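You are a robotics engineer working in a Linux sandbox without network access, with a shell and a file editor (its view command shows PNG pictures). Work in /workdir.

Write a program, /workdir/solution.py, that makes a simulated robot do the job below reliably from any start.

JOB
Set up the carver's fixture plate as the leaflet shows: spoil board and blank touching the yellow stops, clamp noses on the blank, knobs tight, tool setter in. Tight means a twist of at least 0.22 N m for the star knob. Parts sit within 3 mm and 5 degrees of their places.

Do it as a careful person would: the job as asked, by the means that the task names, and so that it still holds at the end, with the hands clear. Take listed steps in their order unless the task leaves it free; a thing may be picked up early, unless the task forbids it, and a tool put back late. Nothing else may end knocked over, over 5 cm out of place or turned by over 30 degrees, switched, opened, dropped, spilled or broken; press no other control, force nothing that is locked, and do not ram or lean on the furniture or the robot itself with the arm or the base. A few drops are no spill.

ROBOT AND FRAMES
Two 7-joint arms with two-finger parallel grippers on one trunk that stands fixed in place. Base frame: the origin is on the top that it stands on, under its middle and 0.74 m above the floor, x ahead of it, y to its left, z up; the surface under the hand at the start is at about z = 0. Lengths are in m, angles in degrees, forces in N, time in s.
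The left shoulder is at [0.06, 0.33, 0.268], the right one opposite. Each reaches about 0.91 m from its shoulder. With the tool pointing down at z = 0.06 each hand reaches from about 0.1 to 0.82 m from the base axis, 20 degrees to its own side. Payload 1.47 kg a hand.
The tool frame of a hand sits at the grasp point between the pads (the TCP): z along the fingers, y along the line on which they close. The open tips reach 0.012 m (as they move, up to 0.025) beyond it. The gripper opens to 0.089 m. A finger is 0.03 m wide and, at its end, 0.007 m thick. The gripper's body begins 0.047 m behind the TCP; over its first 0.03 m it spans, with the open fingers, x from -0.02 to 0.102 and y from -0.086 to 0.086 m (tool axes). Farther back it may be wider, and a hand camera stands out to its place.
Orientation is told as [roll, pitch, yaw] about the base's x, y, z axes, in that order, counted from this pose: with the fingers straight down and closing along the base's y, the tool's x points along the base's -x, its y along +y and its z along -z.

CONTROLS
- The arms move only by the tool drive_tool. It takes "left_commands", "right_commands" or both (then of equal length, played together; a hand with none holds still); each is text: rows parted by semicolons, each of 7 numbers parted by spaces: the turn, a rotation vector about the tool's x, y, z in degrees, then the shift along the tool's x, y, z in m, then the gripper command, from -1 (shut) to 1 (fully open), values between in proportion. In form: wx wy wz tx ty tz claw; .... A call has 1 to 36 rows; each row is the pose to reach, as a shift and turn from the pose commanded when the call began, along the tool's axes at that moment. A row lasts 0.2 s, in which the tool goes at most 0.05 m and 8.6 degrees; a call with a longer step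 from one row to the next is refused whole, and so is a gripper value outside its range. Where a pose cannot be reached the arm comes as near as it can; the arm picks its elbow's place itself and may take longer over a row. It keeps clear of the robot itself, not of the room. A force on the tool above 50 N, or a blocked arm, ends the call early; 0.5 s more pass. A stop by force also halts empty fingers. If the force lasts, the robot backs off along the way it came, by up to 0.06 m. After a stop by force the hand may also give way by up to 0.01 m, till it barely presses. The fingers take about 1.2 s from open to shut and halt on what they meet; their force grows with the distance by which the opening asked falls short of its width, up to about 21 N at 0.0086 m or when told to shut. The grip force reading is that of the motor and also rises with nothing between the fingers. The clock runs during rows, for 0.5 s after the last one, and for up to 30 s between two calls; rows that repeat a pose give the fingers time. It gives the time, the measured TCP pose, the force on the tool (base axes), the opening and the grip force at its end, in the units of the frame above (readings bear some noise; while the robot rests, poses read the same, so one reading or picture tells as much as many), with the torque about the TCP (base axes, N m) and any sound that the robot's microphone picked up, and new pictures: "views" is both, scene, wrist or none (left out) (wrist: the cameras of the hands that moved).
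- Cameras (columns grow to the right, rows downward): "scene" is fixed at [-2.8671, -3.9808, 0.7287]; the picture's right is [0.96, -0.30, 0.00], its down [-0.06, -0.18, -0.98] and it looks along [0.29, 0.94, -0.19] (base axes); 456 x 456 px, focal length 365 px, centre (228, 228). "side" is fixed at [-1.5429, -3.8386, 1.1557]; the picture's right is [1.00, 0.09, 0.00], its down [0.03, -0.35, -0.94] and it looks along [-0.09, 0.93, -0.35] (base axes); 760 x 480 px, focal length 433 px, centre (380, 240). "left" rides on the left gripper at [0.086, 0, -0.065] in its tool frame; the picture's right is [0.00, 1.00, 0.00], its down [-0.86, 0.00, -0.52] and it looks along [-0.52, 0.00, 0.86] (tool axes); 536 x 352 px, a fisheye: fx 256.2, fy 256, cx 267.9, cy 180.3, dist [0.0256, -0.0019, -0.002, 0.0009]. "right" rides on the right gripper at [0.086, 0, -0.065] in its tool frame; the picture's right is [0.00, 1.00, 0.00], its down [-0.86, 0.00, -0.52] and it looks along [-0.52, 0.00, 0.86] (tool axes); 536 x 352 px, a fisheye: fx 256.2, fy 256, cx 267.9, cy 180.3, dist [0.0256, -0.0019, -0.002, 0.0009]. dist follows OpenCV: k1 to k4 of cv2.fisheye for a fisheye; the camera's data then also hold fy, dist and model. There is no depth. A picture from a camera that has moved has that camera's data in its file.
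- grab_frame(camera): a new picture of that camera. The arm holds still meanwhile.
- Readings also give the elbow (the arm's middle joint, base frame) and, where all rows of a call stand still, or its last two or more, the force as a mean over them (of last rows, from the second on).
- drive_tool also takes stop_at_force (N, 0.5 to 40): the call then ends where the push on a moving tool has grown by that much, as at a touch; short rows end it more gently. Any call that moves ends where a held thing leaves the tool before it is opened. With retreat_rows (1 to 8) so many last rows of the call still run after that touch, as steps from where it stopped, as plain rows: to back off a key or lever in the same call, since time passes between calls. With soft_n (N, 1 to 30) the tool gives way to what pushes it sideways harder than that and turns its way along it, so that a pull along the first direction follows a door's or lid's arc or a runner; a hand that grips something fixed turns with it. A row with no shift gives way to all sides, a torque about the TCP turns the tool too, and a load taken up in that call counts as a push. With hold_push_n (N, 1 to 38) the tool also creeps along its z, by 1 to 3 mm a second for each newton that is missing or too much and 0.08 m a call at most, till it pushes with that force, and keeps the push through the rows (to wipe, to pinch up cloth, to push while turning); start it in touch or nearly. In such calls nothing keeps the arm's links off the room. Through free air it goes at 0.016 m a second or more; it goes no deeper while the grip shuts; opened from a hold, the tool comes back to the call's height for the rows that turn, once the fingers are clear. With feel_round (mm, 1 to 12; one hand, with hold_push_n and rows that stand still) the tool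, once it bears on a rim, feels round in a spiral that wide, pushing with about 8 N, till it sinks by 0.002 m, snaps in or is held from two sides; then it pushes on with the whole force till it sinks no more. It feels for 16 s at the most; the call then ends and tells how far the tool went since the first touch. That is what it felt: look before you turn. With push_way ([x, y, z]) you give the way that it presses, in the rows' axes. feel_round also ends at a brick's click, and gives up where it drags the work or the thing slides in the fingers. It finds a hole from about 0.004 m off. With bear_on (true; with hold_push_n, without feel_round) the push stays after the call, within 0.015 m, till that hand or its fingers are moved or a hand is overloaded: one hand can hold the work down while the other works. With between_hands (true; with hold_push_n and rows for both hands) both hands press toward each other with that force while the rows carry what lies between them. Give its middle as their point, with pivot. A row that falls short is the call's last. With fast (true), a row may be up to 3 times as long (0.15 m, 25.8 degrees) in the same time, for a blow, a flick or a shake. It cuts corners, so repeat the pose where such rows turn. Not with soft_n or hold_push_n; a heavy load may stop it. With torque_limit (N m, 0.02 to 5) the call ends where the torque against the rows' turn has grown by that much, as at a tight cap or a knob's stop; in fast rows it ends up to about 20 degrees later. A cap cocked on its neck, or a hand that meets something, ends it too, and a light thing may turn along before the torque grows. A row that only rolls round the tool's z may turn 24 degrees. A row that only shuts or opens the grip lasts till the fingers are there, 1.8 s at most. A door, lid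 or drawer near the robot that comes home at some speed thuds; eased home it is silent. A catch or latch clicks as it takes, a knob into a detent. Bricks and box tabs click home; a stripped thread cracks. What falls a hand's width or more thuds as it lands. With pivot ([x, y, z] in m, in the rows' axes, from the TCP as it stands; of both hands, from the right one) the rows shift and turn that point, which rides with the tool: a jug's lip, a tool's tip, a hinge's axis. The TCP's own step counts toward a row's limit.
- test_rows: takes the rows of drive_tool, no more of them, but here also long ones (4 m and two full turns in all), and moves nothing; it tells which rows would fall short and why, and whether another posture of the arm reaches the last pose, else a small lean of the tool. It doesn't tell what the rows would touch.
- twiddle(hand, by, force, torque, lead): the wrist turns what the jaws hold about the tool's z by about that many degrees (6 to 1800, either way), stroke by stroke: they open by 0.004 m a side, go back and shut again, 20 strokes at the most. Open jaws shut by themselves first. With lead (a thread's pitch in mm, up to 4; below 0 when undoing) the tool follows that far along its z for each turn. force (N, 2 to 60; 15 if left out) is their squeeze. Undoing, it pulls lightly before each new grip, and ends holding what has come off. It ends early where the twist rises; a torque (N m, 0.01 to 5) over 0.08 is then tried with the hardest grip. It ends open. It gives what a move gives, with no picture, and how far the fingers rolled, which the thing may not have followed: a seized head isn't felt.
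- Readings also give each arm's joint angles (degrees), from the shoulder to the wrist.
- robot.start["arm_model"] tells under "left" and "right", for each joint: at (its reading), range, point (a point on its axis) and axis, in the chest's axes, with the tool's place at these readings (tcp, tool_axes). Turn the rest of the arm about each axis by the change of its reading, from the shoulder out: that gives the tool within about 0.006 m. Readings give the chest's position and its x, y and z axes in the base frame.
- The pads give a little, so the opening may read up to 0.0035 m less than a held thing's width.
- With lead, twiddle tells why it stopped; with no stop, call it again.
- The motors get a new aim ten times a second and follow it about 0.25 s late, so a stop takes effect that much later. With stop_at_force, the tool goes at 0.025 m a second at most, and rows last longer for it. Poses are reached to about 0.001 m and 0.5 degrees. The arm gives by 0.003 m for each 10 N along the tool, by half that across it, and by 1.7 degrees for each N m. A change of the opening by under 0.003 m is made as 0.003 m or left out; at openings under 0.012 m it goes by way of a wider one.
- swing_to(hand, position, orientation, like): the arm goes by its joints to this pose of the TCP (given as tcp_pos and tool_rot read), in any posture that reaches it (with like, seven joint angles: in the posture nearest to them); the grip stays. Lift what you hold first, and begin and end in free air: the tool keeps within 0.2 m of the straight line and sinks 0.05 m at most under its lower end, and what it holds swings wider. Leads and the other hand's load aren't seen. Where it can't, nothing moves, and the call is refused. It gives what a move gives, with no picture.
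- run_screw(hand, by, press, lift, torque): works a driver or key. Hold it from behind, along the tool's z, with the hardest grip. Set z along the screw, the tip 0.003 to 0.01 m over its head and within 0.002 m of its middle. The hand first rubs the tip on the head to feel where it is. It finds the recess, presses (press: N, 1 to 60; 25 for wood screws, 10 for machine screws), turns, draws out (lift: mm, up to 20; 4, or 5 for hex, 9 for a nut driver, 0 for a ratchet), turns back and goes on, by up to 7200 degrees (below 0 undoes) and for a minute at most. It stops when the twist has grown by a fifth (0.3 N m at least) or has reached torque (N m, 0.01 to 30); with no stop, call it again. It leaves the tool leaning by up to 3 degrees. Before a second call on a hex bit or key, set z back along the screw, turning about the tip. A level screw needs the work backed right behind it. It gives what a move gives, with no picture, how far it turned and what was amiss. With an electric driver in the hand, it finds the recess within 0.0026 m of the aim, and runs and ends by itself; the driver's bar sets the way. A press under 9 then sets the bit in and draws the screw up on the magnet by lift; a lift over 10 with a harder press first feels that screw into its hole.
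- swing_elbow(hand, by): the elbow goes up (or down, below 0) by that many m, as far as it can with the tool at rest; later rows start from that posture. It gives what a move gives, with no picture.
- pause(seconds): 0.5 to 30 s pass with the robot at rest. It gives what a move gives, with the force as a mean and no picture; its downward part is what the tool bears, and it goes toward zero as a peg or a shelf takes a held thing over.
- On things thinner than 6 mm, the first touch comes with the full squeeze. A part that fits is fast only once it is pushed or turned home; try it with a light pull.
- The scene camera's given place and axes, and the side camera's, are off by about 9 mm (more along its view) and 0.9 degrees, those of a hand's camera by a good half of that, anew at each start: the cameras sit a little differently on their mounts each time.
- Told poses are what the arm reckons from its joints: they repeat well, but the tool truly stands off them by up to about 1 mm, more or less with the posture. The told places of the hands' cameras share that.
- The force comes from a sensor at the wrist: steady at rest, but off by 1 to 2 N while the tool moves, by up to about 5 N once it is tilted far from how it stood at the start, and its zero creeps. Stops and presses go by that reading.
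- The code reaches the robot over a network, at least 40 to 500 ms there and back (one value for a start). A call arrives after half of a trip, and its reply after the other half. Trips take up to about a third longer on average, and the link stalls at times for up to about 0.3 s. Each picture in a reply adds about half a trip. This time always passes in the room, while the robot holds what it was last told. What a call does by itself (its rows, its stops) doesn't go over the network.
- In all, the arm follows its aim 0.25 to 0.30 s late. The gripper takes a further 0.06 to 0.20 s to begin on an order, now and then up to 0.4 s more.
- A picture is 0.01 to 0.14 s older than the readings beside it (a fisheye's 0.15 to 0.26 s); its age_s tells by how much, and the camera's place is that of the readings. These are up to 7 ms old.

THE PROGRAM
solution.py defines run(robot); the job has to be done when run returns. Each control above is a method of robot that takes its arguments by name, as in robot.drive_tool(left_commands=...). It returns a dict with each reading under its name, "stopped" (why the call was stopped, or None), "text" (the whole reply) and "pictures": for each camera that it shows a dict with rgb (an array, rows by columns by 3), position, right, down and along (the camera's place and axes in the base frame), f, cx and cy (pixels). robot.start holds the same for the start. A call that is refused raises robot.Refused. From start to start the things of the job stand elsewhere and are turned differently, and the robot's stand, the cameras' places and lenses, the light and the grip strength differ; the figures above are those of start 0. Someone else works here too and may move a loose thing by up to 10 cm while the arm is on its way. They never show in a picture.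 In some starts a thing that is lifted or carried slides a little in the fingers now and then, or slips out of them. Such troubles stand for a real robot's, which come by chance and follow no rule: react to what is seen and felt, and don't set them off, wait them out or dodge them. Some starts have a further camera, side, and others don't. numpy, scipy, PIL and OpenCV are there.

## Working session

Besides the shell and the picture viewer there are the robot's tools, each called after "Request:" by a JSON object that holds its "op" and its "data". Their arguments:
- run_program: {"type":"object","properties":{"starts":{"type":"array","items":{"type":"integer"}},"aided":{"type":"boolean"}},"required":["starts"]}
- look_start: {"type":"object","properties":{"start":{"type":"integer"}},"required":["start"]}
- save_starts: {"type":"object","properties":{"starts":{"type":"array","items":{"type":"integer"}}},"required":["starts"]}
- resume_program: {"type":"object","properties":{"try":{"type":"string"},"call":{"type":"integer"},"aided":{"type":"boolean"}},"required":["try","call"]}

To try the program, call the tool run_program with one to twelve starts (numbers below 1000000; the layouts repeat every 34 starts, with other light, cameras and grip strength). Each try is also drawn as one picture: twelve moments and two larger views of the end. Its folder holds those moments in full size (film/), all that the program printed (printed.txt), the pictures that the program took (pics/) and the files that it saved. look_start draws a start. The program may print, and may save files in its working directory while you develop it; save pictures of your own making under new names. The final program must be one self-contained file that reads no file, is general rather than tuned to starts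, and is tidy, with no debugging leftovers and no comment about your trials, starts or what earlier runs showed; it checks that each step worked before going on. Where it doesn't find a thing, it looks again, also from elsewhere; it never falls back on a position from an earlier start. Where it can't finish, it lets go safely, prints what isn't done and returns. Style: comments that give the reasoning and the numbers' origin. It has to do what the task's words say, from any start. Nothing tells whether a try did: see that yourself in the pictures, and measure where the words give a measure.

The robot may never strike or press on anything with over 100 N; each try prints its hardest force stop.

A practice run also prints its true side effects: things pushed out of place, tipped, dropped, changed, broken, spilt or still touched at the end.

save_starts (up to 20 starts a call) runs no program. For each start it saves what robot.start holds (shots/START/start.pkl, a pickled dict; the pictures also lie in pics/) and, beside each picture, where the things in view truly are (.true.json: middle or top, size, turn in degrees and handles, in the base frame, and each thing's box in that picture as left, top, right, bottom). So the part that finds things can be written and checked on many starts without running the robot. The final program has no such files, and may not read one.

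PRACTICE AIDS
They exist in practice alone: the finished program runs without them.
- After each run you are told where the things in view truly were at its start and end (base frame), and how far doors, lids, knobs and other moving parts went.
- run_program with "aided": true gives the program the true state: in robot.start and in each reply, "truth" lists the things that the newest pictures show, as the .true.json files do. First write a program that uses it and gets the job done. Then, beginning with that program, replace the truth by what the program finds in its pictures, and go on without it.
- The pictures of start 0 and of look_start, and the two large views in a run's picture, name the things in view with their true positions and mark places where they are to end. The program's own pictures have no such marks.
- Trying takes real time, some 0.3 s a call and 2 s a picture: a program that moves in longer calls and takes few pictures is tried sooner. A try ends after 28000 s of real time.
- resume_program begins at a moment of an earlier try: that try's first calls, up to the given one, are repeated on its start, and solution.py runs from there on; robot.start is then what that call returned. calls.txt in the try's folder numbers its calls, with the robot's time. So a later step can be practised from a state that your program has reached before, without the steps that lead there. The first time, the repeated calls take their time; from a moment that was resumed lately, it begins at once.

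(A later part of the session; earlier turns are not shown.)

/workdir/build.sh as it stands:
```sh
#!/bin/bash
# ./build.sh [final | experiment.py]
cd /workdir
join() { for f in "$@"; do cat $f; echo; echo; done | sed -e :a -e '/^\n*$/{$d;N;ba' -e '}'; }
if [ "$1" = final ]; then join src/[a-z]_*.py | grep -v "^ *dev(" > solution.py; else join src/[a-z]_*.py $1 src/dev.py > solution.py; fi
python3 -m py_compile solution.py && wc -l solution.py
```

```bash
cd /workdir && cat src/c_motion.py
```

```text
# --------------------------------------------------------------------------------------- moving

# Apart from the leaflet, the highest thing is a knob set on its stud's tip, at 0.086 m.
CLUTTER = 0.09
HOVER = CLUTTER + 0.015
# A part is first lifted this far straight up, which frees a pin from its hole.
LIFT_OFF = 0.015
# Air to leave round the arm's links, which settle up to 0.01 m off the planned posture, and round
# the hand and the robot's own parts, whose places are known better. On its way it takes more.
AIR, CLOSE_AIR, WAY_AIR = 0.016, 0.006, 0.028
# How much of that air may be gone once the arm has settled.
SETTLING = 0.0055
# swing_to wants this much more than drive_tool toward the mast and the other arm.
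SWING_AIR = 0.01
# The robot's own guard zones have their margin built in; rows may still land 1 mm off.
GUARD_AIR = 0.002
# Joint travel left unused: elbow and wrist never pass through straight, where the arm's way is
# hard to foresee, and near the last joint's limit drive_tool would swing the elbow out instead.
JOINT_RESERVE = np.radians([(8, 8), (8, 8), (8, 8), (35, 6), (6, 6), (103, 35), (22, 22)])
# With the upper arm twisted further than this (radians), swing_to often finds no way on.
PLAIN_TWIST = 1.5
# An idle arm waits folded high over its own shoulder, where the other can pass under it.
REST = np.radians([0, -30, 0, 70, 0, 125, 0])
# A joint's weight in the length of a way: the first ones move the most.
JOINT_WEIGHTS = np.array([1, 1, 0.8, 0.8, 0.5, 0.5, 0.3])
# The right arm's links as balls, sized from the other hand's pictures; the left is its mirror image.
# Each is (joint that carries it, x, y, z from the shoulder with all joints at zero, radius).
LINK_BALLS = np.array([
    (0, 0, 0, 0, 0.066), (1, 0, 0.073, 0, 0.062), (1, 0, 0.073, 0.06, 0.06), (1, 0, 0.071, 0.113, 0.06),
    (1, 0, 0, 0.13, 0.057), (2, 0, 0, 0.19, 0.056), (2, 0.005, 0.012, 0.255, 0.057), (2, 0.052, 0.035, 0.293, 0.057),
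    (3, 0.052, -0.02, 0.293, 0.056), (3, 0.052, -0.075, 0.293, 0.059), (3, 0.014, -0.075, 0.335, 0.058),
    (3, -0.025, -0.063, 0.375, 0.058), (3, -0.025, 0, 0.385, 0.056), (3, -0.025, 0, 0.44, 0.056),
    (4, -0.025, 0, 0.49, 0.055), (4, -0.025, -0.035, 0.54, 0.048), (4, -0.025, -0.054, 0.59, 0.047),
    (4, -0.025, -0.048, 0.637, 0.052), (5, -0.025, 0.016, 0.636, 0.054), (5, -0.065, 0, 0.636, 0.052),
    (6, -0.101, 0, 0.64, 0.056), (6, -0.101, 0, 0.707, 0.052)])


def hand_balls(opening):
    """The gripper and its camera as (x, y, z, radius) in the tool frame."""
    w, tip = opening / 2, tip_reach(opening)
    pairs = [(0, w + 0.005, tip - 0.014, 0.019), (0, w + 0.012, tip - 0.046, 0.022),
             (0, min(w + 0.022, 0.06), tip - 0.08, 0.03), (0.003, 0.028, -0.075, 0.037), (0, 0.022, -0.122, 0.045)]
    single = [(-0.04, 0, -0.1, 0.03), (0.058, 0, -0.107, 0.026), (0.092, 0, -0.081, 0.029)]
    return np.array(pairs + [(x, -y, z, r) for x, y, z, r in pairs] + single)


def ball_gap(points, balls):
    """How far each point lies outside the nearest of some balls."""
    return (cdist(points.reshape(-1, 3), balls[:, :3]) - balls[:, 3]).min(1).reshape(points.shape[:-1])


def apply_each(poses, points):
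    return (poses[..., :3, :3] @ points[..., None])[..., 0] + poses[..., :3, 3]


def carry(tools, points):
    """Points of the tool frame in the base frame, for each of many tool poses."""
    return points @ tools[:, :3, :3].transpose(0, 2, 1) + tools[:, None, :3, 3]


class Room:
    """What the arms keep clear of. The bench stands in a corner, with walls left and ahead.

    Until they are seen, the walls count as close and the leaflet as standing anywhere.
    """

    def __init__(self):
        self.left, self.front = 0.48, 0.66
        self.leaflet = None

    @property
    def floor(self):
        return LEAFLET_BODY[:, 2].max() + 0.01 if self.leaflet is None else CLUTTER

    def gap(self, points):
        # The bench is 1.2 m wide; on the next one, nothing tall stands within 0.22 m of it.
        gaps = [self.left - points[..., 1], self.front - points[..., 0], points[..., 1] - self.left + 1.42]
        if self.leaflet is not None:
            local = apply(inv(self.leaflet), points)
            gaps.append((local @ LEAFLET_FACES[:, :3].T + LEAFLET_FACES[:, 3]).max(-1))
        return np.min(gaps, 0)


class Chain:
    """An arm's kinematics, for many postures (radians) at once."""

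    def __init__(self, start, side):
        model = start["arm_model"][side]
        chest = pose(Rotation.from_matrix(np.transpose(start["chest axes"])).as_matrix(), start["chest position"])
        self.told = np.radians(model["at"])
        self.limits = np.radians(model["range"]) + JOINT_RESERVE * (1, -1)
        self.points = apply(chest, model["point"])
        self.axes = unit(np.array(model["axis"]) @ chest[:3, :3].T)
        self.tool = chest @ pose(Rotation.from_matrix(np.transpose(model["tool_axes"])).as_matrix(), model["tcp"])
        self.shoulder = self.points[0]
        self.column = COLUMN + (*self.shoulder[:2], 0, 0)
        self.handed = np.sign(self.axes[0, 2])
        self.carriers = LINK_BALLS[:, 0].astype(int)
        upright = self.shoulder + LINK_BALLS[:, 1:4] * (1, self.handed, 1)
        self.middles = apply_each(inv(self.moves(np.zeros((1, 7)))[0, self.carriers]), upright)

    def moves(self, q):
        """How each link has moved from the posture for which the model was told."""
        K = np.cross(np.eye(3), self.axes[:, None])
        change = (q - self.told)[..., None, None]
        moves = np.tile(np.eye(4), (len(q), 7, 1, 1))
        moves[..., :3, :3] += np.sin(change) * K + (1 - np.cos(change)) * (K @ K)
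        moves[..., :3, 3] = self.points - apply_each(moves, self.points)
        for joint in range(1, 7):
            moves[:, joint] = moves[:, joint - 1] @ moves[:, joint]
        return moves

    def forward(self, q):
        """The tool poses, and a point on and the direction of each joint's axis."""
        moves = self.moves(q)
        points = apply_each(moves, self.points)
        return moves[:, 6] @ self.tool, points, apply_each(moves, self.points + self.axes) - points

    def solve(self, targets, q):
        """The postures nearest to q that reach the targets, as drive_tool picks them, and which do."""
        q, todo = q.copy(), np.arange(len(q))
        for _ in range(25):
            tools, points, axes = self.forward(q[todo])
            turns = Rotation.from_matrix(targets[todo, :3, :3] @ tools[:, :3, :3].transpose(0, 2, 1)).as_rotvec()
            error = np.hstack([targets[todo, :3, 3] - tools[:, :3, 3], 0.3 * turns])
            J = np.concatenate([np.cross(axes, tools[:, None, :3, 3] - points), 0.3 * axes], 2)
            step = (J @ np.linalg.solve(J.transpose(0, 2, 1) @ J + 2e-4 * np.eye(6), error[..., None]))[..., 0]
            q[todo] += step / np.maximum(1, abs(step).max(1, keepdims=True) / 0.35)
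            todo = todo[abs(error).max(1) > 2e-4]
            if not len(todo):
                break
        return q, ~np.isin(np.arange(len(q)), todo)

    def postures(self, targets):
        """All postures for each target, with the number of the target that each one reaches.

        With the last joint given, the wrist's place is known; that fixes the elbow's bend, and the
        rest follows in closed form, twice for the wrist and twice again for the shoulder.
        """
        def about(axis, angles):
            return Rotation.from_rotvec(np.outer(angles, axis)).as_matrix()

        def seen_from(R, v):
            return (v[..., None, :] @ R)[:, 0]

        (tool,), (points,), _ = self.forward(np.zeros((1, 7)))
        upper, fore, hand = np.diff([points[1], points[3], points[5], tool[:3, 3]], axis=0)
        choices = itertools.product(range(len(targets)), np.linspace(*self.limits[6], 42)[1:-1], (1, -1))
        which, q7, branch = np.array(list(choices)).T
        which, twist = which.astype(int), self.handed * Z
        R6 = targets[which, :3, :3] @ tool[:3, :3].T @ about(twist, -q7)
        wrist = targets[which, :3, 3] - R6 @ hand - self.shoulder
        bend = ((wrist ** 2).sum(1) - upper @ upper - fore @ fore) / (2 * norm(upper) * norm(fore))
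        q4 = np.radians(angle(upper, fore)) + np.arccos(np.clip(bend, -1, 1))
        in4, in6 = seen_from(about(Y, q4), upper) + fore, seen_from(R6, wrist)
        lean = in4[:, 2] / np.hypot(in6[:, 0], in6[:, 2])
        q6 = np.arctan2(-in6[:, 0], in6[:, 2]) + branch * np.arccos(np.clip(lean, -1, 1))
        R5 = R6 @ about(Y, -q6)
        in5 = seen_from(R5, wrist) * np.sign(in4[:, :1])
        q5 = self.handed * np.arctan2(-in5[:, 1], in5[:, 0])
        R3 = R5 @ about(twist, -q5) @ about(Y, -q4)
        q1, q3 = self.handed * np.arctan2([R3[:, 1, 2], R3[:, 2, 1]], [R3[:, 0, 2], -R3[:, 2, 0]])
        q = np.c_[q1, np.arccos(np.clip(R3[:, 2, 2], -1, 1)), q3, q4, q5, q6, q7]
        q = np.vstack([q, q * (1, -1, 1, 1, 1, 1, 1) + (np.pi, 0, np.pi, 0, 0, 0, 0)])
        q = (q + np.pi) % (2 * np.pi) - np.pi
        keep = np.tile((abs(bend) < 1) & (abs(lean) < 1), 2) & self.allows(q)
        return q[keep], np.tile(which, 2)[keep]

    def guard_gap(self, points):
        """How far points lie outside the zone round this arm's column that the robot keeps its hands out of.

        By test_rows it is 0.068 m in radius, and set forward by 17 mm at the foot and 7 mm higher up.
        """
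        x, y, z = np.moveaxis(points - self.shoulder * (1, 1, 0), -1, 0)
        return np.hypot(x - np.where(z < 0.095, 0.017, 0.007), y) - 0.068 + np.maximum(z - 0.19, 0)

    def allows(self, q):
        """Within the joints' limits, and not wound so far that the hand must have passed behind the shoulder."""
        return ((q > self.limits[:, 0]) & (q < self.limits[:, 1])).all(1) & (abs(q[:, 0] + q[:, 2]) < np.pi)

    def balls(self, q, hand):
        """The tool poses, and the middles and radii of the links' balls followed by the hand's."""
        moves = self.moves(q)
        tools = moves[:, 6] @ self.tool
        middles = np.concatenate([apply_each(moves[:, self.carriers], self.middles), carry(tools, hand[:, :3])], 1)
        return tools, middles, np.r_[LINK_BALLS[:, 4], hand[:, 3]]


class Arm:
    """One arm with its hand and camera.

    load: the held part's corners in the tool frame; slant: how far the hand has to back out before it can rise.
    """

    def __init__(self, robot, side, room):
        self.robot, self.side, self.room = robot, side, room
        self.chain = Chain(robot.start, side)
        self.other = None
        self.mount, self.plate = CAMERA_MOUNT, None
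        self.tint = bench_tint(np.asarray(robot.start["pictures"][side]["rgb"]))
        self.aim, self.load, self.slant = FULL_OPENING, NO_LOAD, 0
        self.tried, self.shunned = self.chain.told, []
        self.trail = collections.deque(maxlen=12)
        self.dice = np.random.default_rng(0)
        self.read(robot.start)

    def read(self, reply):
        rotation = Rotation.from_euler("xyz", reply[self.side + "_tool_rot"], degrees=True).as_matrix()
        self.T = pose(rotation, reply[self.side + "_tcp_pos"]) @ TOOL_DOWN
        self.q = np.radians(reply[self.side + "_joint angles"])
        self.opening = reply[self.side + "_opening"]
        self.force = np.array(reply[self.side + "_force"])
        self.reply = reply

    def call(self, control, **arguments):
        """Use one of the robot's controls; tells why it was stopped, if it was."""
        try:
            self.read(getattr(self.robot, control)(**arguments))
        except self.robot.Refused as refusal:
            raise Trouble(f"{control} was refused: {refusal}") from None
        return self.reply["stopped"]

    def rows(self, poses):
        """Rows count from the measured pose, so the servo's steady error cancels out."""
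        steps = [inv(self.T) @ T for T in poses]
        rows = [(*Rotation.from_matrix(step[:3, :3]).as_rotvec(degrees=True), *step[:3, 3],
                 2 * self.aim / FULL_OPENING - 1) for step in steps]
        return {self.side + "_commands": "; ".join(" ".join(f"{value:.5f}" for value in row) for row in rows)}

    def foreseen(self, poses):
        """The postures in which drive_tool would go through poses, beginning with the present one."""
        return np.vstack(list(itertools.accumulate(poses, lambda q, T: self.chain.solve(T[None], q)[0],
                                                   initial=self.q[None])))

    def can_drive(self, poses):
        """Whether the robot finds that it can reach poses, and the arm would stay clear of the room in them."""
        air = self.clearance(self.foreseen(poses), self.opening, self.load, self.other.q, aloft=False)
        return air.min() > AIR - SETTLING and "fall short" not in self.robot.test_rows(**self.rows(poses))["text"]

    def drive(self, poses, views="none", **options):
        """Go through poses, one a row."""
        for first in range(0, len(poses), 36):
            stopped = self.call("drive_tool", **self.rows(poses[first:first + 36]), views=views, **options)
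            if stopped:
                return stopped
        return None

    def move(self, target, step=0.04, start=None, **options):
        """Go straight to a pose; start: where the line begins, if the tool stands a little off it."""
        return self.drive(line(self.T if start is None else start, target, step), **options)

    def feel(self, step):
        """Take a small step and tell the force on the tool once it rests.

        The pose's error is left alone: making up for it reverses joints, which jolts the tips by 2 mm.
        """
        self.drive([shift(step) @ self.T] * 4)
        return np.array(self.reply.get(self.side + "_mean force", self.force))

    def set_opening(self, opening):
        self.aim = float(np.clip(opening, 0, FULL_OPENING))
        self.drive([self.T] * 2)

    def picture(self):
        """Two still rows first, because a picture is up to 0.26 s older than the readings."""
        self.drive([self.T] * 2, views="wrist")
        if self.side not in self.reply["pictures"]:
            self.call("grab_frame", camera=self.side)
        return self.view()

    def view(self):
        view = View(self.reply["pictures"][self.side], self.side, self.T, self.mount, self.tint)
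        view.clear &= ~view.cover([apply(self.T, box(*size)) for size in hand_boxes(self.opening)[:9]], 2)
        return view

    def clearance(self, q, opening, load, other_q, aloft=True):
        """The least air round the arm in each posture; aloft: also under the hand and its load."""
        hand = hand_balls(opening)
        if len(load):
            # Five balls along the load's longest extent.
            middle = load.mean(0)
            along = np.linalg.svd(load - middle, full_matrices=False)[2][0]
            reach = (load - middle) @ along
            girth = norm(load - middle - np.outer(reach, along), axis=1).max()
            spots = middle + np.outer(np.linspace(-1, 1, 5) * max(abs(reach).max() - girth / 2, 0), along)
            hand = np.vstack([hand, np.c_[spots, np.full(5, girth)]])
        tools, middles, radii = self.chain.balls(q, hand)
        _, theirs, their_radii = self.other.chain.balls(other_q[None], hand_balls(FULL_OPENING))
        robot = np.vstack([MAST, self.other.chain.column, np.c_[theirs[0], their_radii]])
        # Links can meet only if three or more joints lie between them.
        carriers = np.r_[self.chain.carriers, np.full(len(hand), 7)]
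        near, far = np.nonzero(carriers[:, None] + 3 <= carriers)
        apart = [ball_gap(middles, robot) - radii - SWING_AIR * aloft,
                 (ball_gap(middles, self.chain.column) - radii)[:, carriers > 2],
                 norm(middles[:, near] - middles[:, far], axis=2) - radii[near] - radii[far]]
        shell = carry(tools, np.vstack([hand_shell(round(opening, 2)), load]))
        gaps = [gap + AIR - CLOSE_AIR for gap in (*apart, self.room.gap(shell))]
        gaps += [arm.chain.guard_gap(shell[:, :len(shell[0]) - len(load)]) + AIR - GUARD_AIR
                 for arm in (self, self.other)]
        gaps += [(self.room.gap(middles) - radii)[:, (carriers > 0) & (carriers < 7)],
                 (middles[..., 2] - radii - self.room.floor + WAY_AIR)[:, (carriers > 1) & (carriers < 6)]]
        if aloft:
            gaps.append(shell[..., 2] - self.room.floor + WAY_AIR)
        return np.min([gap.reshape(len(q), -1).min(1) for gap in gaps], 0)

    def reach(self, tools, opening, load=NO_LOAD, slant=0):
        """For each tool pose, the best posture to come straight down on it from, and its cost.

        The cost is infinite where there is none. The other arm is taken to be at rest.
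        slant: the length of a last stretch that runs along the fingers instead.
        """
        stages = [np.array(tools)]
        if slant:
            stages += [shift(LIFT_OFF * Z) @ stages[0] @ shift(-back * Z) for back in (0, slant)]
        lifts = np.maximum(HOVER - carry(stages[-1], np.vstack([hand_corners(opening), load]))[..., 2].min(1), 0)
        for _ in range(2):
            stages.append(stages[-1].copy())
            stages[-1][:, 2, 3] += lifts / 2
        best, costs = np.zeros((len(tools), 7)), np.full(len(tools), np.inf)
        q, which = self.chain.postures(stages[0])
        # Prefer a plain posture near the present one, not stretched, with the last joint well in range.
        cost = (0.12 * norm((q - self.q) * JOINT_WEIGHTS, axis=1) + 0.25 * abs(q[:, 2]) + 0.25 * abs(q[:, 4])
                + 0.4 * ramp(abs(q[:, 6]), 2.0, 2.7) + 0.5 * ramp(q[:, 3], 0.9, 0.5) + (abs(q[:, 2]) > PLAIN_TWIST))
        # Each target's postures are tried from the cheapest on, four at a time.
        order = np.lexsort((cost, which))
        rank = np.arange(len(q)) - np.searchsorted(which[order], which[order])
        for batch in range(12):
            trying = order[(rank // 4 == batch) & (cost[order] < costs[which[order]])]
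            posture, air = q[trying], np.full(len(trying), np.inf)
            for stage in stages:
                if len(trying):
                    posture, reached = self.chain.solve(stage[which[trying]], posture)
                    air = np.minimum(air, self.clearance(posture, opening, load, REST, aloft=stage is stages[-1]))
                    keep = reached & self.chain.allows(posture) & (air > AIR)
                    trying, posture, air = trying[keep], posture[keep], air[keep]
            # A posture in which things went wrong costs more, and is given up after the third time.
            mishaps = ramp(cdist(posture, np.reshape(self.shunned, (-1, 7))), 0.5, 0.2).sum(1)
            totals = cost[trying] + 0.6 * ramp(air, WAY_AIR, AIR) + np.where(mishaps < 2.5, mishaps, np.inf)
            for n, above, total in zip(which[trying], posture, totals):
                if total < costs[n]:
                    best[n], costs[n] = above, total
        return best, costs

    def route(self, goal):
        """Postures that lead to the goal by straight joint moves, from a lazily checked road map."""
        def air(q):
            return self.clearance(q, self.opening, self.load, self.other.q)

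        def tilt(q):
            return np.degrees(np.arccos(np.clip(-self.chain.forward(q)[0][:, 2, 2], -1, 1)))

        def free(q):
            """Near the ends, which may be tight, less air has to do."""
            needed = (at_ends - 0.003 + 0.025 * cdist(q * JOINT_WEIGHTS, nodes[:2] * JOINT_WEIGHTS)).min(1)
            return (air(q) > np.minimum(needed, WAY_AIR)) & (tilt(q) < most_tilt) & (abs(q[:, 2]) < most_twist)

        nodes, verdicts = np.array([self.q, goal]), {}
        # swing_to keeps to the posture asked for only while the tool points more or less down.
        at_ends, most_tilt = air(nodes), max(45, tilt(nodes).max() + 5)
        most_twist = max(PLAIN_TWIST, *abs(nodes[:, 2])) + 0.3
        for spread in (None, 0, 0.25, 0.5, 0.9, 0.5):
            if spread is not None:
                q = np.linspace(self.q, goal, 7).repeat(8, 0) + self.dice.normal(0, spread, (56, 7))
                raised = self.chain.forward(q)[0]
                raised[:, 2, 3] += np.tile(np.linspace(0.02, 0.23, 8), 7)
                raised[:, :3, :3] = Rotation.from_rotvec(np.cross(Z, raised[:, :3, 2])).as_matrix() @ raised[:, :3, :3]
                # Out of an awkward posture, the way it came is the likeliest way.
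                q = np.vstack([self.chain.solve(raised, q)[0], *(self.trail if spread == 0.25 else ())])
                nodes = np.vstack([nodes, q[self.chain.allows(q) & free(q)]])
            # Every further leg costs a halt; a length of zero means that there is no leg.
            lengths = cdist(nodes * JOINT_WEIGHTS, nodes * JOINT_WEIGHTS) + 0.3
            for _ in range(2 * len(nodes)):
                for leg in [leg for leg, fine in verdicts.items() if not fine]:
                    lengths[leg] = 0
                before = dijkstra(lengths, indices=0, return_predecessors=True)[1]
                way = [1]
                while way[0] > 0:
                    way.insert(0, before[way[0]])
                if way[0] < 0:
                    break
                for a, b in zip(way, way[1:]):
                    if (a, b) not in verdicts:
                        steps = 3 + int(norm((nodes[a] - nodes[b]) * JOINT_WEIGHTS) / 0.04)
                        verdicts[a, b] = free(np.linspace(nodes[a], nodes[b], steps)).all()
                if all(verdicts[leg] for leg in zip(way, way[1:])):
                    return nodes[way[1:]]
        raise Trouble(f"the {self.side} arm finds no free way")

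    def rise(self):
        """Go straight up until the hand and its load are above everything on the bench.

        If it came in aslant, or the robot's guard holds it down, it first backs out the way the fingers point.
        """
        first, self.slant = self.slant, 0
        for back in (first, 0.008, 0.016, 0.016):
            corners = np.vstack([hand_corners(self.opening), self.load])
            if apply(self.T, corners)[:, 2].min() > HOVER - 0.008:
                return None
            start = self.T @ shift(-back * Z)
            top = shift(max(HOVER - apply(start, corners)[:, 2].min(), 0) * Z) @ start
            stopped = self.drive(line(self.T, start, 0.02) * bool(back) + line(start, top, 0.025))
            if stopped:
                return stopped
        return "it cannot rise"

    def off(self, q):
        """How far the arm stands off a posture, from the elbow on: a plumb upper arm may turn on the spot."""
        here, there = self.chain.balls(np.array([self.q, q]), hand_balls(self.opening))[1]
        return norm(here - there, axis=1)[np.flatnonzero(self.chain.carriers > 1)[0]:].max()

    def legs(self, start, end):
        """swing_to moves all joints evenly unless the tool strays 0.2 m or sinks 0.05 m; such legs are halved."""
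        path = self.chain.forward(np.linspace(start, end, 15))[0][:, :3, 3]
        if (norm(path - np.linspace(path[0], path[-1], 15), axis=1).max() < 0.15
                and path[:, 2].min() > path[[0, -1], 2].min() - 0.03):
            return [end]
        return self.legs(start, (start + end) / 2) + self.legs((start + end) / 2, end)

    def swing(self, q):
        self.trail.append(self.q)
        tools = self.chain.forward(np.linspace(self.q, q, 15))[0]
        angles = Rotation.from_matrix((tools[-1] @ TOOL_DOWN)[:3, :3]).as_euler("xyz", degrees=True)
        try:
            return self.call("swing_to", hand=self.side, position=tools[-1, :3, 3].tolist(),
                             orientation=angles.tolist(), like=np.degrees(q).tolist())
        except Trouble:
            # drive_tool can follow the same way, if the postures that it will pick are free too.
            rows = [T for a, b in zip(tools, tools[1:]) for T in line(a, b, 0.03)]
            postures = self.foreseen(rows)
            air = self.clearance(postures, self.opening, self.load, self.other.q)
            if air.min() < min(air[0] - 0.003, AIR) or not self.chain.allows(postures[-1:]):
                raise
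            return self.drive(rows)

    def travel(self, goal):
        """Go to a posture above the bench's clutter; the way is planned anew if a leg ends off its posture."""
        self.tried = goal
        stopped = self.rise()
        for _ in range(4 * (not stopped and abs(goal - self.q).max() > 0.01)):
            for q in [q for leg in itertools.pairwise([self.q, *self.route(goal)]) for q in self.legs(*leg)]:
                stopped = self.swing(q)
                if stopped or self.off(q) > 0.025 or abs(self.q - q).max() > 0.3:
                    break
            if stopped or self.off(goal) < 0.025:
                break
        if stopped:
            raise Trouble(f"the {self.side} arm was stopped on its way: {stopped}")
        if norm((self.chain.forward(goal[None])[0][0] - self.T)[:3, 3]) > 0.02:
            raise Trouble(f"the {self.side} arm does not get there")

    def retire(self):
        if abs(self.q - REST).max() > 0.15:
            self.travel(REST)


def line(start, end, step):
    """Poses from start to end, at most step and 7 degrees apart."""
    count = int(max(norm(end[:3, 3] - start[:3, 3]) / step, np.degrees(norm(rotation_between(start, end))) / 7)) + 1
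    return [blend(start, end, (n + 1) / count) for n in range(count)]


class Relief:
    """The heights of things on the bench on a 1 mm grid, widened by each of several margins."""
    CORNER = np.array([-0.15, -0.85])
    MARGINS = (1, 2, 3, 5, 8, 12)

    def __init__(self, bodies):
        # Heights are stored in half millimetres.
        self.height = np.zeros((1700, 1000), np.uint8)
        for corners in sorted(bodies, key=lambda corners: corners[:, 2].max()):
            rim = cv2.convexHull(np.round((corners[:, :2] - self.CORNER) * 8000).astype(np.int32))
            cv2.fillConvexPoly(self.height, rim, min(round(corners[:, 2].max() * 2000), 255), shift=3)
        self.widened = np.stack([cv2.dilate(self.height, disc(margin)) for margin in self.MARGINS], 2)

    def cells(self, points):
        cells = np.clip(np.round((points[..., :2] - self.CORNER) * 1000).astype(int), 0, (999, 1699))
        return cells[..., 1], cells[..., 0]

    def margin(self, points):
        """The widest margin (m) with which points can come straight down to where they are."""
        points = points[points[:, 2] < CLUTTER + 0.005]
        fits = (self.widened[self.cells(points)] / 2000 + 0.0008 < points[:, 2:]).all(0)
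        return max(np.compress(fits, self.MARGINS), default=0) / 1000
```

```bash
cd /workdir && cat src/e_plans.py; cat endg.py
```

```text
# -------------------------------------------------------------------------------- planning grasps

# The tool's tilt about its closing axis. Past these limits the camera (below zero) or the
# gripper's back comes within 15 mm of the bench; they differ by 90, enough to stand a pin up.
TILTS = (-60, -45, -30, -15, 15, 30, 45, 60)
LEAST_TILT, MOST_TILT = -33, 63
PAD = np.array(list(itertools.product(np.linspace(-PAD_HALF_WIDTH, PAD_HALF_WIDTH, 33), [0],
                                      np.linspace(-0.036, 0, 37))))
# A part that is stood up stays so after a fall this short; one that is laid down may fall twice as far.
MOST_FALL = 0.011
# (tilt, roll) of a hand that pushes; rolled by 40 degrees, its body clears the bench only at the middle tilts.
LEANS = [(tilt, roll) for tilt in (0, *TILTS) for roll in (0, -20, 20, -40, 40)
         if abs(tilt - 15) <= (45 if abs(roll) < 40 else 30)]
# Under the mast's bracket or a shoulder, the hand comes in along its fingers for a last stretch this long.
SLANT = 0.06
# A push begins this far behind the part, whose place is known to about 2 mm.
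RUN_UP = 0.004

Grasp = collections.namedtuple("Grasp", "tool held width")
Way = collections.namedtuple("Way", "cost arm tool opening posture slant")


def workable(tool):
    """Whether the fingers close about level and the hand leans no more than it may."""
    tilt = np.degrees(np.arctan2(tool[2, 0], -tool[2, 2]))
    return abs(tool[2, 1]) < 0.43 and LEAST_TILT < tilt < MOST_TILT


def grasps(shape, T, tilts, cramped=False):
    """The ways to pinch a part in a pose, tilted from whichever of its own axes points down the most.

    cramped: also far from its middle or by its ends, and with the pads' leading edge only just past the point held.
    """
    pinches = [pinch for pinch in shape.pinches if cramped or (abs(pinch[2][0]) < 0.026 and pinch[1] < 0.06)]
    if shape.spin < 180 and abs(T[2, 2]) < 0.99:
        T = T @ turn(Z, np.degrees(np.arctan2(T[2, 1], T[2, 0])))
    spins = range(0, 180, shape.spin) if abs(T[2, 2]) > 0.85 else [0]
    for spin, (axis, width, point, depth), sign, tilt in itertools.product(spins, pinches, (1, -1), tilts):
        frame = T @ turn(Z, spin)
        down = min((side * other for other in (X, Y, Z) if other @ axis == 0 for side in (1, -1)),
                   key=lambda direction: frame[2, :3] @ direction)
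        across = np.cross(sign * axis, down)
        hand = pose(np.c_[across, sign * axis, down]) @ turn(Y, tilt)
        if not workable(frame @ hand):
            continue
        # The pads' lowest corner stays 1.5 mm above the floor; the point to hold lies midway across them.
        pad = apply(hand, PAD + tip_reach(width) * Z)
        lowest, room = (pad @ down).max(), apply(frame, point)[2] - shape.lowest(T) - 0.0015
        # Along a lying round part or on its ends, the pads have enough of it when they only just reach the point.
        pasts = [max(0.006, 0.35 * width)] + [0.002 * axis[2]] * bool(shape.spin < 180 and not down[2])
        leads = [(side * across, past) for side in (1, -1) if side * tilt >= 0 for past in pasts]
        for lead, past in leads if cramped else [(0 * across, 0)]:
            leading = pad[pad @ lead > (pad @ lead).max() - 0.0002]
            level = lowest - np.clip(max(depth, lowest - (leading @ down).max()), 0.0005, max(room, 0.0005))
            section = pad[abs(pad @ down - level) < 0.001]
            spot = section.mean(0)
            spot += lead * max(((section - spot) @ lead).max() - past, 0)
            hand[:3, 3] = point - spot - (level - spot @ down) * down
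            inside, body = apply(inv(hand), shape.skin)[:, None], hand_boxes(width)[8:]
            if not ((inside > body[:, 0] - 0.005) & (inside < body[:, 1] + 0.005)).all(2).any():
                yield Grasp(frame @ hand, inv(hand), width)


def ways(arms, tools, widths, relief, slacks, load=NO_LOAD, slant=0):
    """For each tool pose, the ways in which arms can come down on it with the fingers apart.

    The cost rises as the room beside the fingers, or the slack between them and the part, shrinks.
    """
    roomy = collections.defaultdict(dict)
    for n, (tool, width) in enumerate(zip(tools, widths)):
        options = []
        for slack in slacks:
            opening = min(round(width + 2 * slack, 4), FULL_OPENING)
            margin = min(relief.margin(apply(tool @ shift(-back * Z), hand_skin(width, opening)))
                         for back in np.arange(0, slant + 0.001, 0.015))
            if margin:
                options.append((0.0015 / margin + 0.002 / max(slack, 0.001) + 0.012 * angle(tool[:3, 2], -Z), opening))
        if options:
            roomy[min(options)[1]][n] = min(options)[0]
    found = [[] for _ in tools]
    for arm, (opening, costs) in itertools.product(arms, roomy.items()):
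        for n, posture, more in zip(costs, *arm.reach([tools[n] for n in costs], opening, load, slant)):
            if np.isfinite(more):
                found[n].append(Way(costs[n] + more, arm, tools[n], opening, posture, slant))
    return found


def releases(grasp, goals):
    """(tool pose, fall) for each goal in which a grasped part can be let go.

    Where a tilted pad's corner reaches lower than the part, the part is let fall that little way.
    """
    tools = np.reshape(goals, (-1, 4, 4)) @ inv(grasp.held)
    falls = np.maximum(0.0015 - carry(tools, hand_corners(grasp.width)[:64])[..., 2].min(1), 0)
    return [(shift(fall * Z) @ tool, fall) for goal, tool, fall in zip(goals, tools, falls)
            if workable(tool) and fall < MOST_FALL * (2 - abs(goal[2, 2]))]


def plan_delivery(arm, shape, grasp, goals, relief, square=False):
    """The best way to set a grasped part down in one of the goal poses, or None.

    square: the tool's axis has to be the part's, as for turning a knob.
    """
    if square and (angle(grasp.held[:3, 2], -Z) > 4 or norm(grasp.held[:2, 3]) > 0.0025):
        return None
    options = releases(grasp, goals)
    found = ways([arm], [tool for tool, _ in options], [grasp.width] * len(options), relief, [0.004],
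                 apply(grasp.held, shape.corners))
    found = [way._replace(cost=way.cost + 100 * fall) for (_, fall), some in zip(options, found) for way in some]
    return min(found, key=lambda way: way.cost, default=None)


def plan_move(bench, part, goals, twist, square=False, anyhow=False):
    """The cheapest (way to pick, grasp) from which the part can go to one of the goals, or None.

    A plumb hand is preferred to a tilted one; anyhow: failing both, a cramped grasp will do, even one aslant.
    twist: the most by which the upper arm may be twisted.
    """
    relief = bench.relief(without=part)
    deliveries = {}
    last_resorts = [((0, *TILTS), True, 0), (TILTS, True, SLANT)]
    for tilts, cramped, slant in [((0,), False, 0), (TILTS, False, 0)] + last_resorts * anyhow:
        options = list(grasps(part.shape, part.T, tilts, cramped))
        found = ways(bench.arms, [grasp.tool for grasp in options], [grasp.width for grasp in options],
                     relief, (0.008, 0.005, 0.003), slant=slant)
        picks = [(way.cost + 0.25 * (way.arm is not bench.arm) + 5 * abs(inv(grasp.held)[0, 3]), way, grasp)
                 for grasp, some in zip(options, found) for way in some if abs(way.posture[2]) < twist]
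        best = (np.inf, None)
        for cost, way, grasp in sorted(picks, key=lambda pick: pick[0]):
            if cost + 0.8 > best[0]:
                break
            # Grasps that differ only by the part's symmetry are delivered alike.
            key = (way.arm, *grasp.held[:3, 2 * (part.shape.spin < 180):].round(4).flat)
            if key not in deliveries:
                deliveries[key] = plan_delivery(way.arm, part.shape, grasp, goals, relief, square)
            if deliveries[key] is not None and cost + deliveries[key].cost < best[0]:
                best = (cost + deliveries[key].cost, (way, grasp))
        if best[1]:
            return best[1]
    return None


def attitudes(shape, T):
    """The ways to set a part down that bring it nearer to upright, best first, and then the way it lies."""
    halfway = [ON_END] if shape is CLAMP else [ON_END, inv(ON_END)]
    return [[UPRIGHT]] + [halfway] * bool(T[2, 2] < 0.5) + [[pose(T[:3, :3])]] * bool(T[2, 2] < 0.9)


def bare(bench, relief, points, level=0):
    """How far points lie from everything that stands higher than a level, and from the bench's borders."""
    low = (relief.height <= 2000 * level).astype(np.uint8)
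    things = cv2.distanceTransform(low, cv2.DIST_L2, 5)[relief.cells(points)] / 1000
    return np.min([things, bench.room.gap(points), ball_gap(points, bench.uprights), points[..., 0] - 0.03], 0)


def lay_bys(bench, part, turns):
    """Poses for a part on bare spots of the bench; unless upright, it is so turned that a hand can tip it further."""
    shape, relief = part.shape, bench.relief(without=part)
    spots = np.array(list(itertools.product(np.arange(0.14, 0.62, 0.02),
                                            bench.plate[1, 3] + np.arange(-0.5, 0.51, 0.02), [0.03])))
    # The hand needs 0.05 m more room beside tall things than the part does.
    tall = np.minimum(bench.room.gap(spots), ball_gap(spots, bench.uprights))
    room = np.min([bare(bench, relief, spots), tall - 0.05, np.full(len(spots), shape.radius + 0.07)], 0)
    handy = np.max([ramp(abs(norm(spots[:, :2] - arm.chain.shoulder[:2], axis=1) - 0.42), 0.2, 0.1)
                    for arm in bench.arms], 0)
    # Not where it lies or has lain, since something made those places awkward.
    away = cdist(spots, [apply(T, shape.middle) for T in (part.T, *part.picked)]).min(1)
    scores = np.where((room > 0.04) & (handy > 0) & (away > 0.05), room + 0.05 * handy - 0.04 * away, 0)
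    poses = []
    for _ in range(6):
        spot = spots[scores.argmax()]
        scores[norm(spots - spot, axis=1) < 0.12] = 0
        poses += [shape.resting(turn(Z, yaw) @ turned, spot, 0) for turned in turns for yaw in range(0, 360, 30)]
    poses = list(itertools.compress(poses, bare(bench, relief, carry(np.array(poses), shape.skin)).min(1) > 0.018))
    onward = []
    for n, T in ((n, T) for n, T in enumerate(poses) if T[2, 2] < 0.3):
        nearer = [shape.resting(turned, (0, 0), 0) for turned in attitudes(shape, T)[int(T[2, 2] < -0.3)]]
        onward += [(n, grasp) for grasp in grasps(shape, T, (-30, 60), shape is CLAMP) if releases(grasp, nearer)]
    found = ways(bench.arms, [grasp.tool for _, grasp in onward], [grasp.width for _, grasp in onward], relief, [0.008])
    plain = {n for (n, _), some in zip(onward, found) for way in some if abs(way.posture[2]) < PLAIN_TWIST}
    return [poses[n] for n in sorted(plain)] or poses


def swept(T, move):
    return np.array([shift(share * move) @ T for share in np.linspace(0, 1, 7)])


def escapes(bench, part, others):
    """For each heading that has one, a short move that slides a part to where there is room to pinch it."""
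    body = apply(part.T, part.shape.skin)
    lengthwise = unit(max(part.T[:3, 2] * (1, 1, 0), part.T[:3, 0] * (0.9, 0.9, 0), key=norm))
    for heading in range(0, 360, 15):
        for move in np.outer((0.03, 0.06, 0.09, 0.12, 0.015), apply(turn(Z, heading), lengthwise)):
            # It may graze what it lies beside, but must come no closer to anything.
            gaps = bare(bench, others, carry(swept(np.eye(4), move), body), body[:, 2].min() + 0.002).min(1)
            if gaps[1:].min() < min(gaps[0], 0.005) or gaps[-1] < 0.002:
                continue
            then = list(grasps(part.shape, shift(move) @ part.T, (0, *TILTS)))
            if any(ways(bench.arms, [grasp.tool for grasp in then], [grasp.width for grasp in then], others, [0.008])):
                yield move
                break


def drags(part, ahead):
    """(tool pose, cost) for the shut fingertips to bear on a part's top.

    A standing pin would topple, the setter has its button on top, and a part on its side may roll away sideways.
    """
    if part.shape in (*PINS, SETTER) and part.lean < 45:
        return []
    body = apply(part.T, part.shape.skin)
    top = body[body[:, 2] > body[:, 2].max() - 0.001].mean(0)
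    cost = 3 * (part.lean > 45) * norm(np.cross(ahead, part.T[:3, 2]))
    return [(tool_pose(top + tip_reach(0) * Z, yaw), cost) for yaw in range(0, 360, 15)]


def pushes(part, ahead):
    """(tool pose, cost) for the shut fingertips to stand just behind a part, 2 mm over the floor.

    A part slips past a narrow edge or one that meets it off the middle; on its side it rolls its own way.
    """
    axes = np.array([ahead, np.cross(Z, ahead), Z])
    low, high = np.sort(apply(part.T, part.shape.skin) @ axes.T, 0)[[0, -1]]
    askew = 3 * (part.lean > 45) * abs(np.sin(np.radians(2 * angle(ahead, part.T[:3, 2]))))
    for yaw, (tilt, roll) in itertools.product(range(0, 360, 30), LEANS):
        tool = pose(axes.T) @ tool_pose((0, 0, 0), yaw, tilt) @ turn(X, roll)
        hand = apply(tool, hand_skin(0)) @ axes.T
        over = hand[:, 2] - hand[:, 2].min() + 0.002
        front, tip = hand[over < high[2] - low[2] + 0.002, 0].max(), hand[over < 0.006]
        # Fingers that hang further over the part than this would wedge it down.
        if front - tip[:, 0].max() < 0.4 * (high[2] - low[2]):
            edge = tip[tip[:, 0] > tip[:, 0].max() - 0.002, 1]
            for share in (0.5, 0.3, 0.7, 0.1, 0.9):
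                spot = (low[0] - RUN_UP - front, low[1] + share * (high - low)[1] - edge.mean(),
                        low[2] + 0.002 - hand[:, 2].min())
                yield shift(spot @ axes) @ tool, askew + 15 * (share - 0.5) ** 2 + ramp(np.ptp(edge), 0.012, 0)


def hand_fits(bench, tools):
    """A quick first sieve: whether the shut hand alone stays clear of the tall things."""
    shell = carry(tools, hand_shell(0))
    gaps = [bench.room.gap(shell) - CLOSE_AIR, ball_gap(shell, bench.uprights) - CLOSE_AIR]
    return np.min(gaps + [arm.chain.guard_gap(shell) - GUARD_AIR for arm in bench.arms], (0, 2)) > 0


def plan_slide(bench, part):
    """For a part with no room for the fingers beside it: (way, move, by its top?) to slide it into the open.

    It is dragged by its top if the hand can stand plumb over it, or else pushed from behind.
    """
    others = bench.relief(without=part)
    moves = list(escapes(bench, part, others))
    for contacts, run_up in ((drags, 0), (pushes, RUN_UP)):
        options = [(cost + 15 * norm(move), tool, move + run_up * unit(move))
                   for move in moves for tool, cost in contacts(part, unit(move))]
        options.sort(key=lambda option: option[0])
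        for first in range(0, len(options), 500):
            batch = options[first:first + 500]
            batch = list(itertools.compress(batch, hand_fits(bench, np.array([tool for _, tool, _ in batch]))))
            found = ways(bench.arms, [tool for _, tool, _ in batch], [0] * len(batch), others, [0])
            starts = [(cost + way.cost, way, move) for (cost, _, move), some in zip(batch, found) for way in some]
            for _, way, move in sorted(starts, key=lambda start: start[0]):
                path = swept(way.tool, move)
                if hand_fits(bench, path).all() and all(ways([way.arm], path, [0] * len(path), others, [0])):
                    return way, move, contacts is drags
    return None
import sys,glob,cv2,numpy as np,os
runs=sorted(glob.glob('runs/'+sys.argv[1]))
ims=[]
for r in runs:
    p=sorted(glob.glob(r+'/pics/*.png'),key=lambda p:int(os.path.basename(p).split('_')[0]))[-1]
    i=cv2.resize(cv2.imread(p),(536,352))
    cv2.putText(i,r[5:]+' '+os.path.basename(p),(60,14),0,.45,(0,255,255),1)
    ims.append(i)
while len(ims)%3: ims.append(np.zeros_like(ims[0]))
cv2.imwrite(sys.argv[2],np.vstack([np.hstack(ims[k:k+3]) for k in range(0,len(ims),3)]))
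```

```bash
cd /workdir && export OMP_NUM_THREADS=1 && ./build.sh final && awk 'length>120' solution.py | wc -l && grep -n -i "dev(\|truth\|pickle\|TRUE(" solution.py | head; cp -r src /tmp/src_d; cp solution.py /tmp/final_d.py
```

```text
2438 solution.py
0
```

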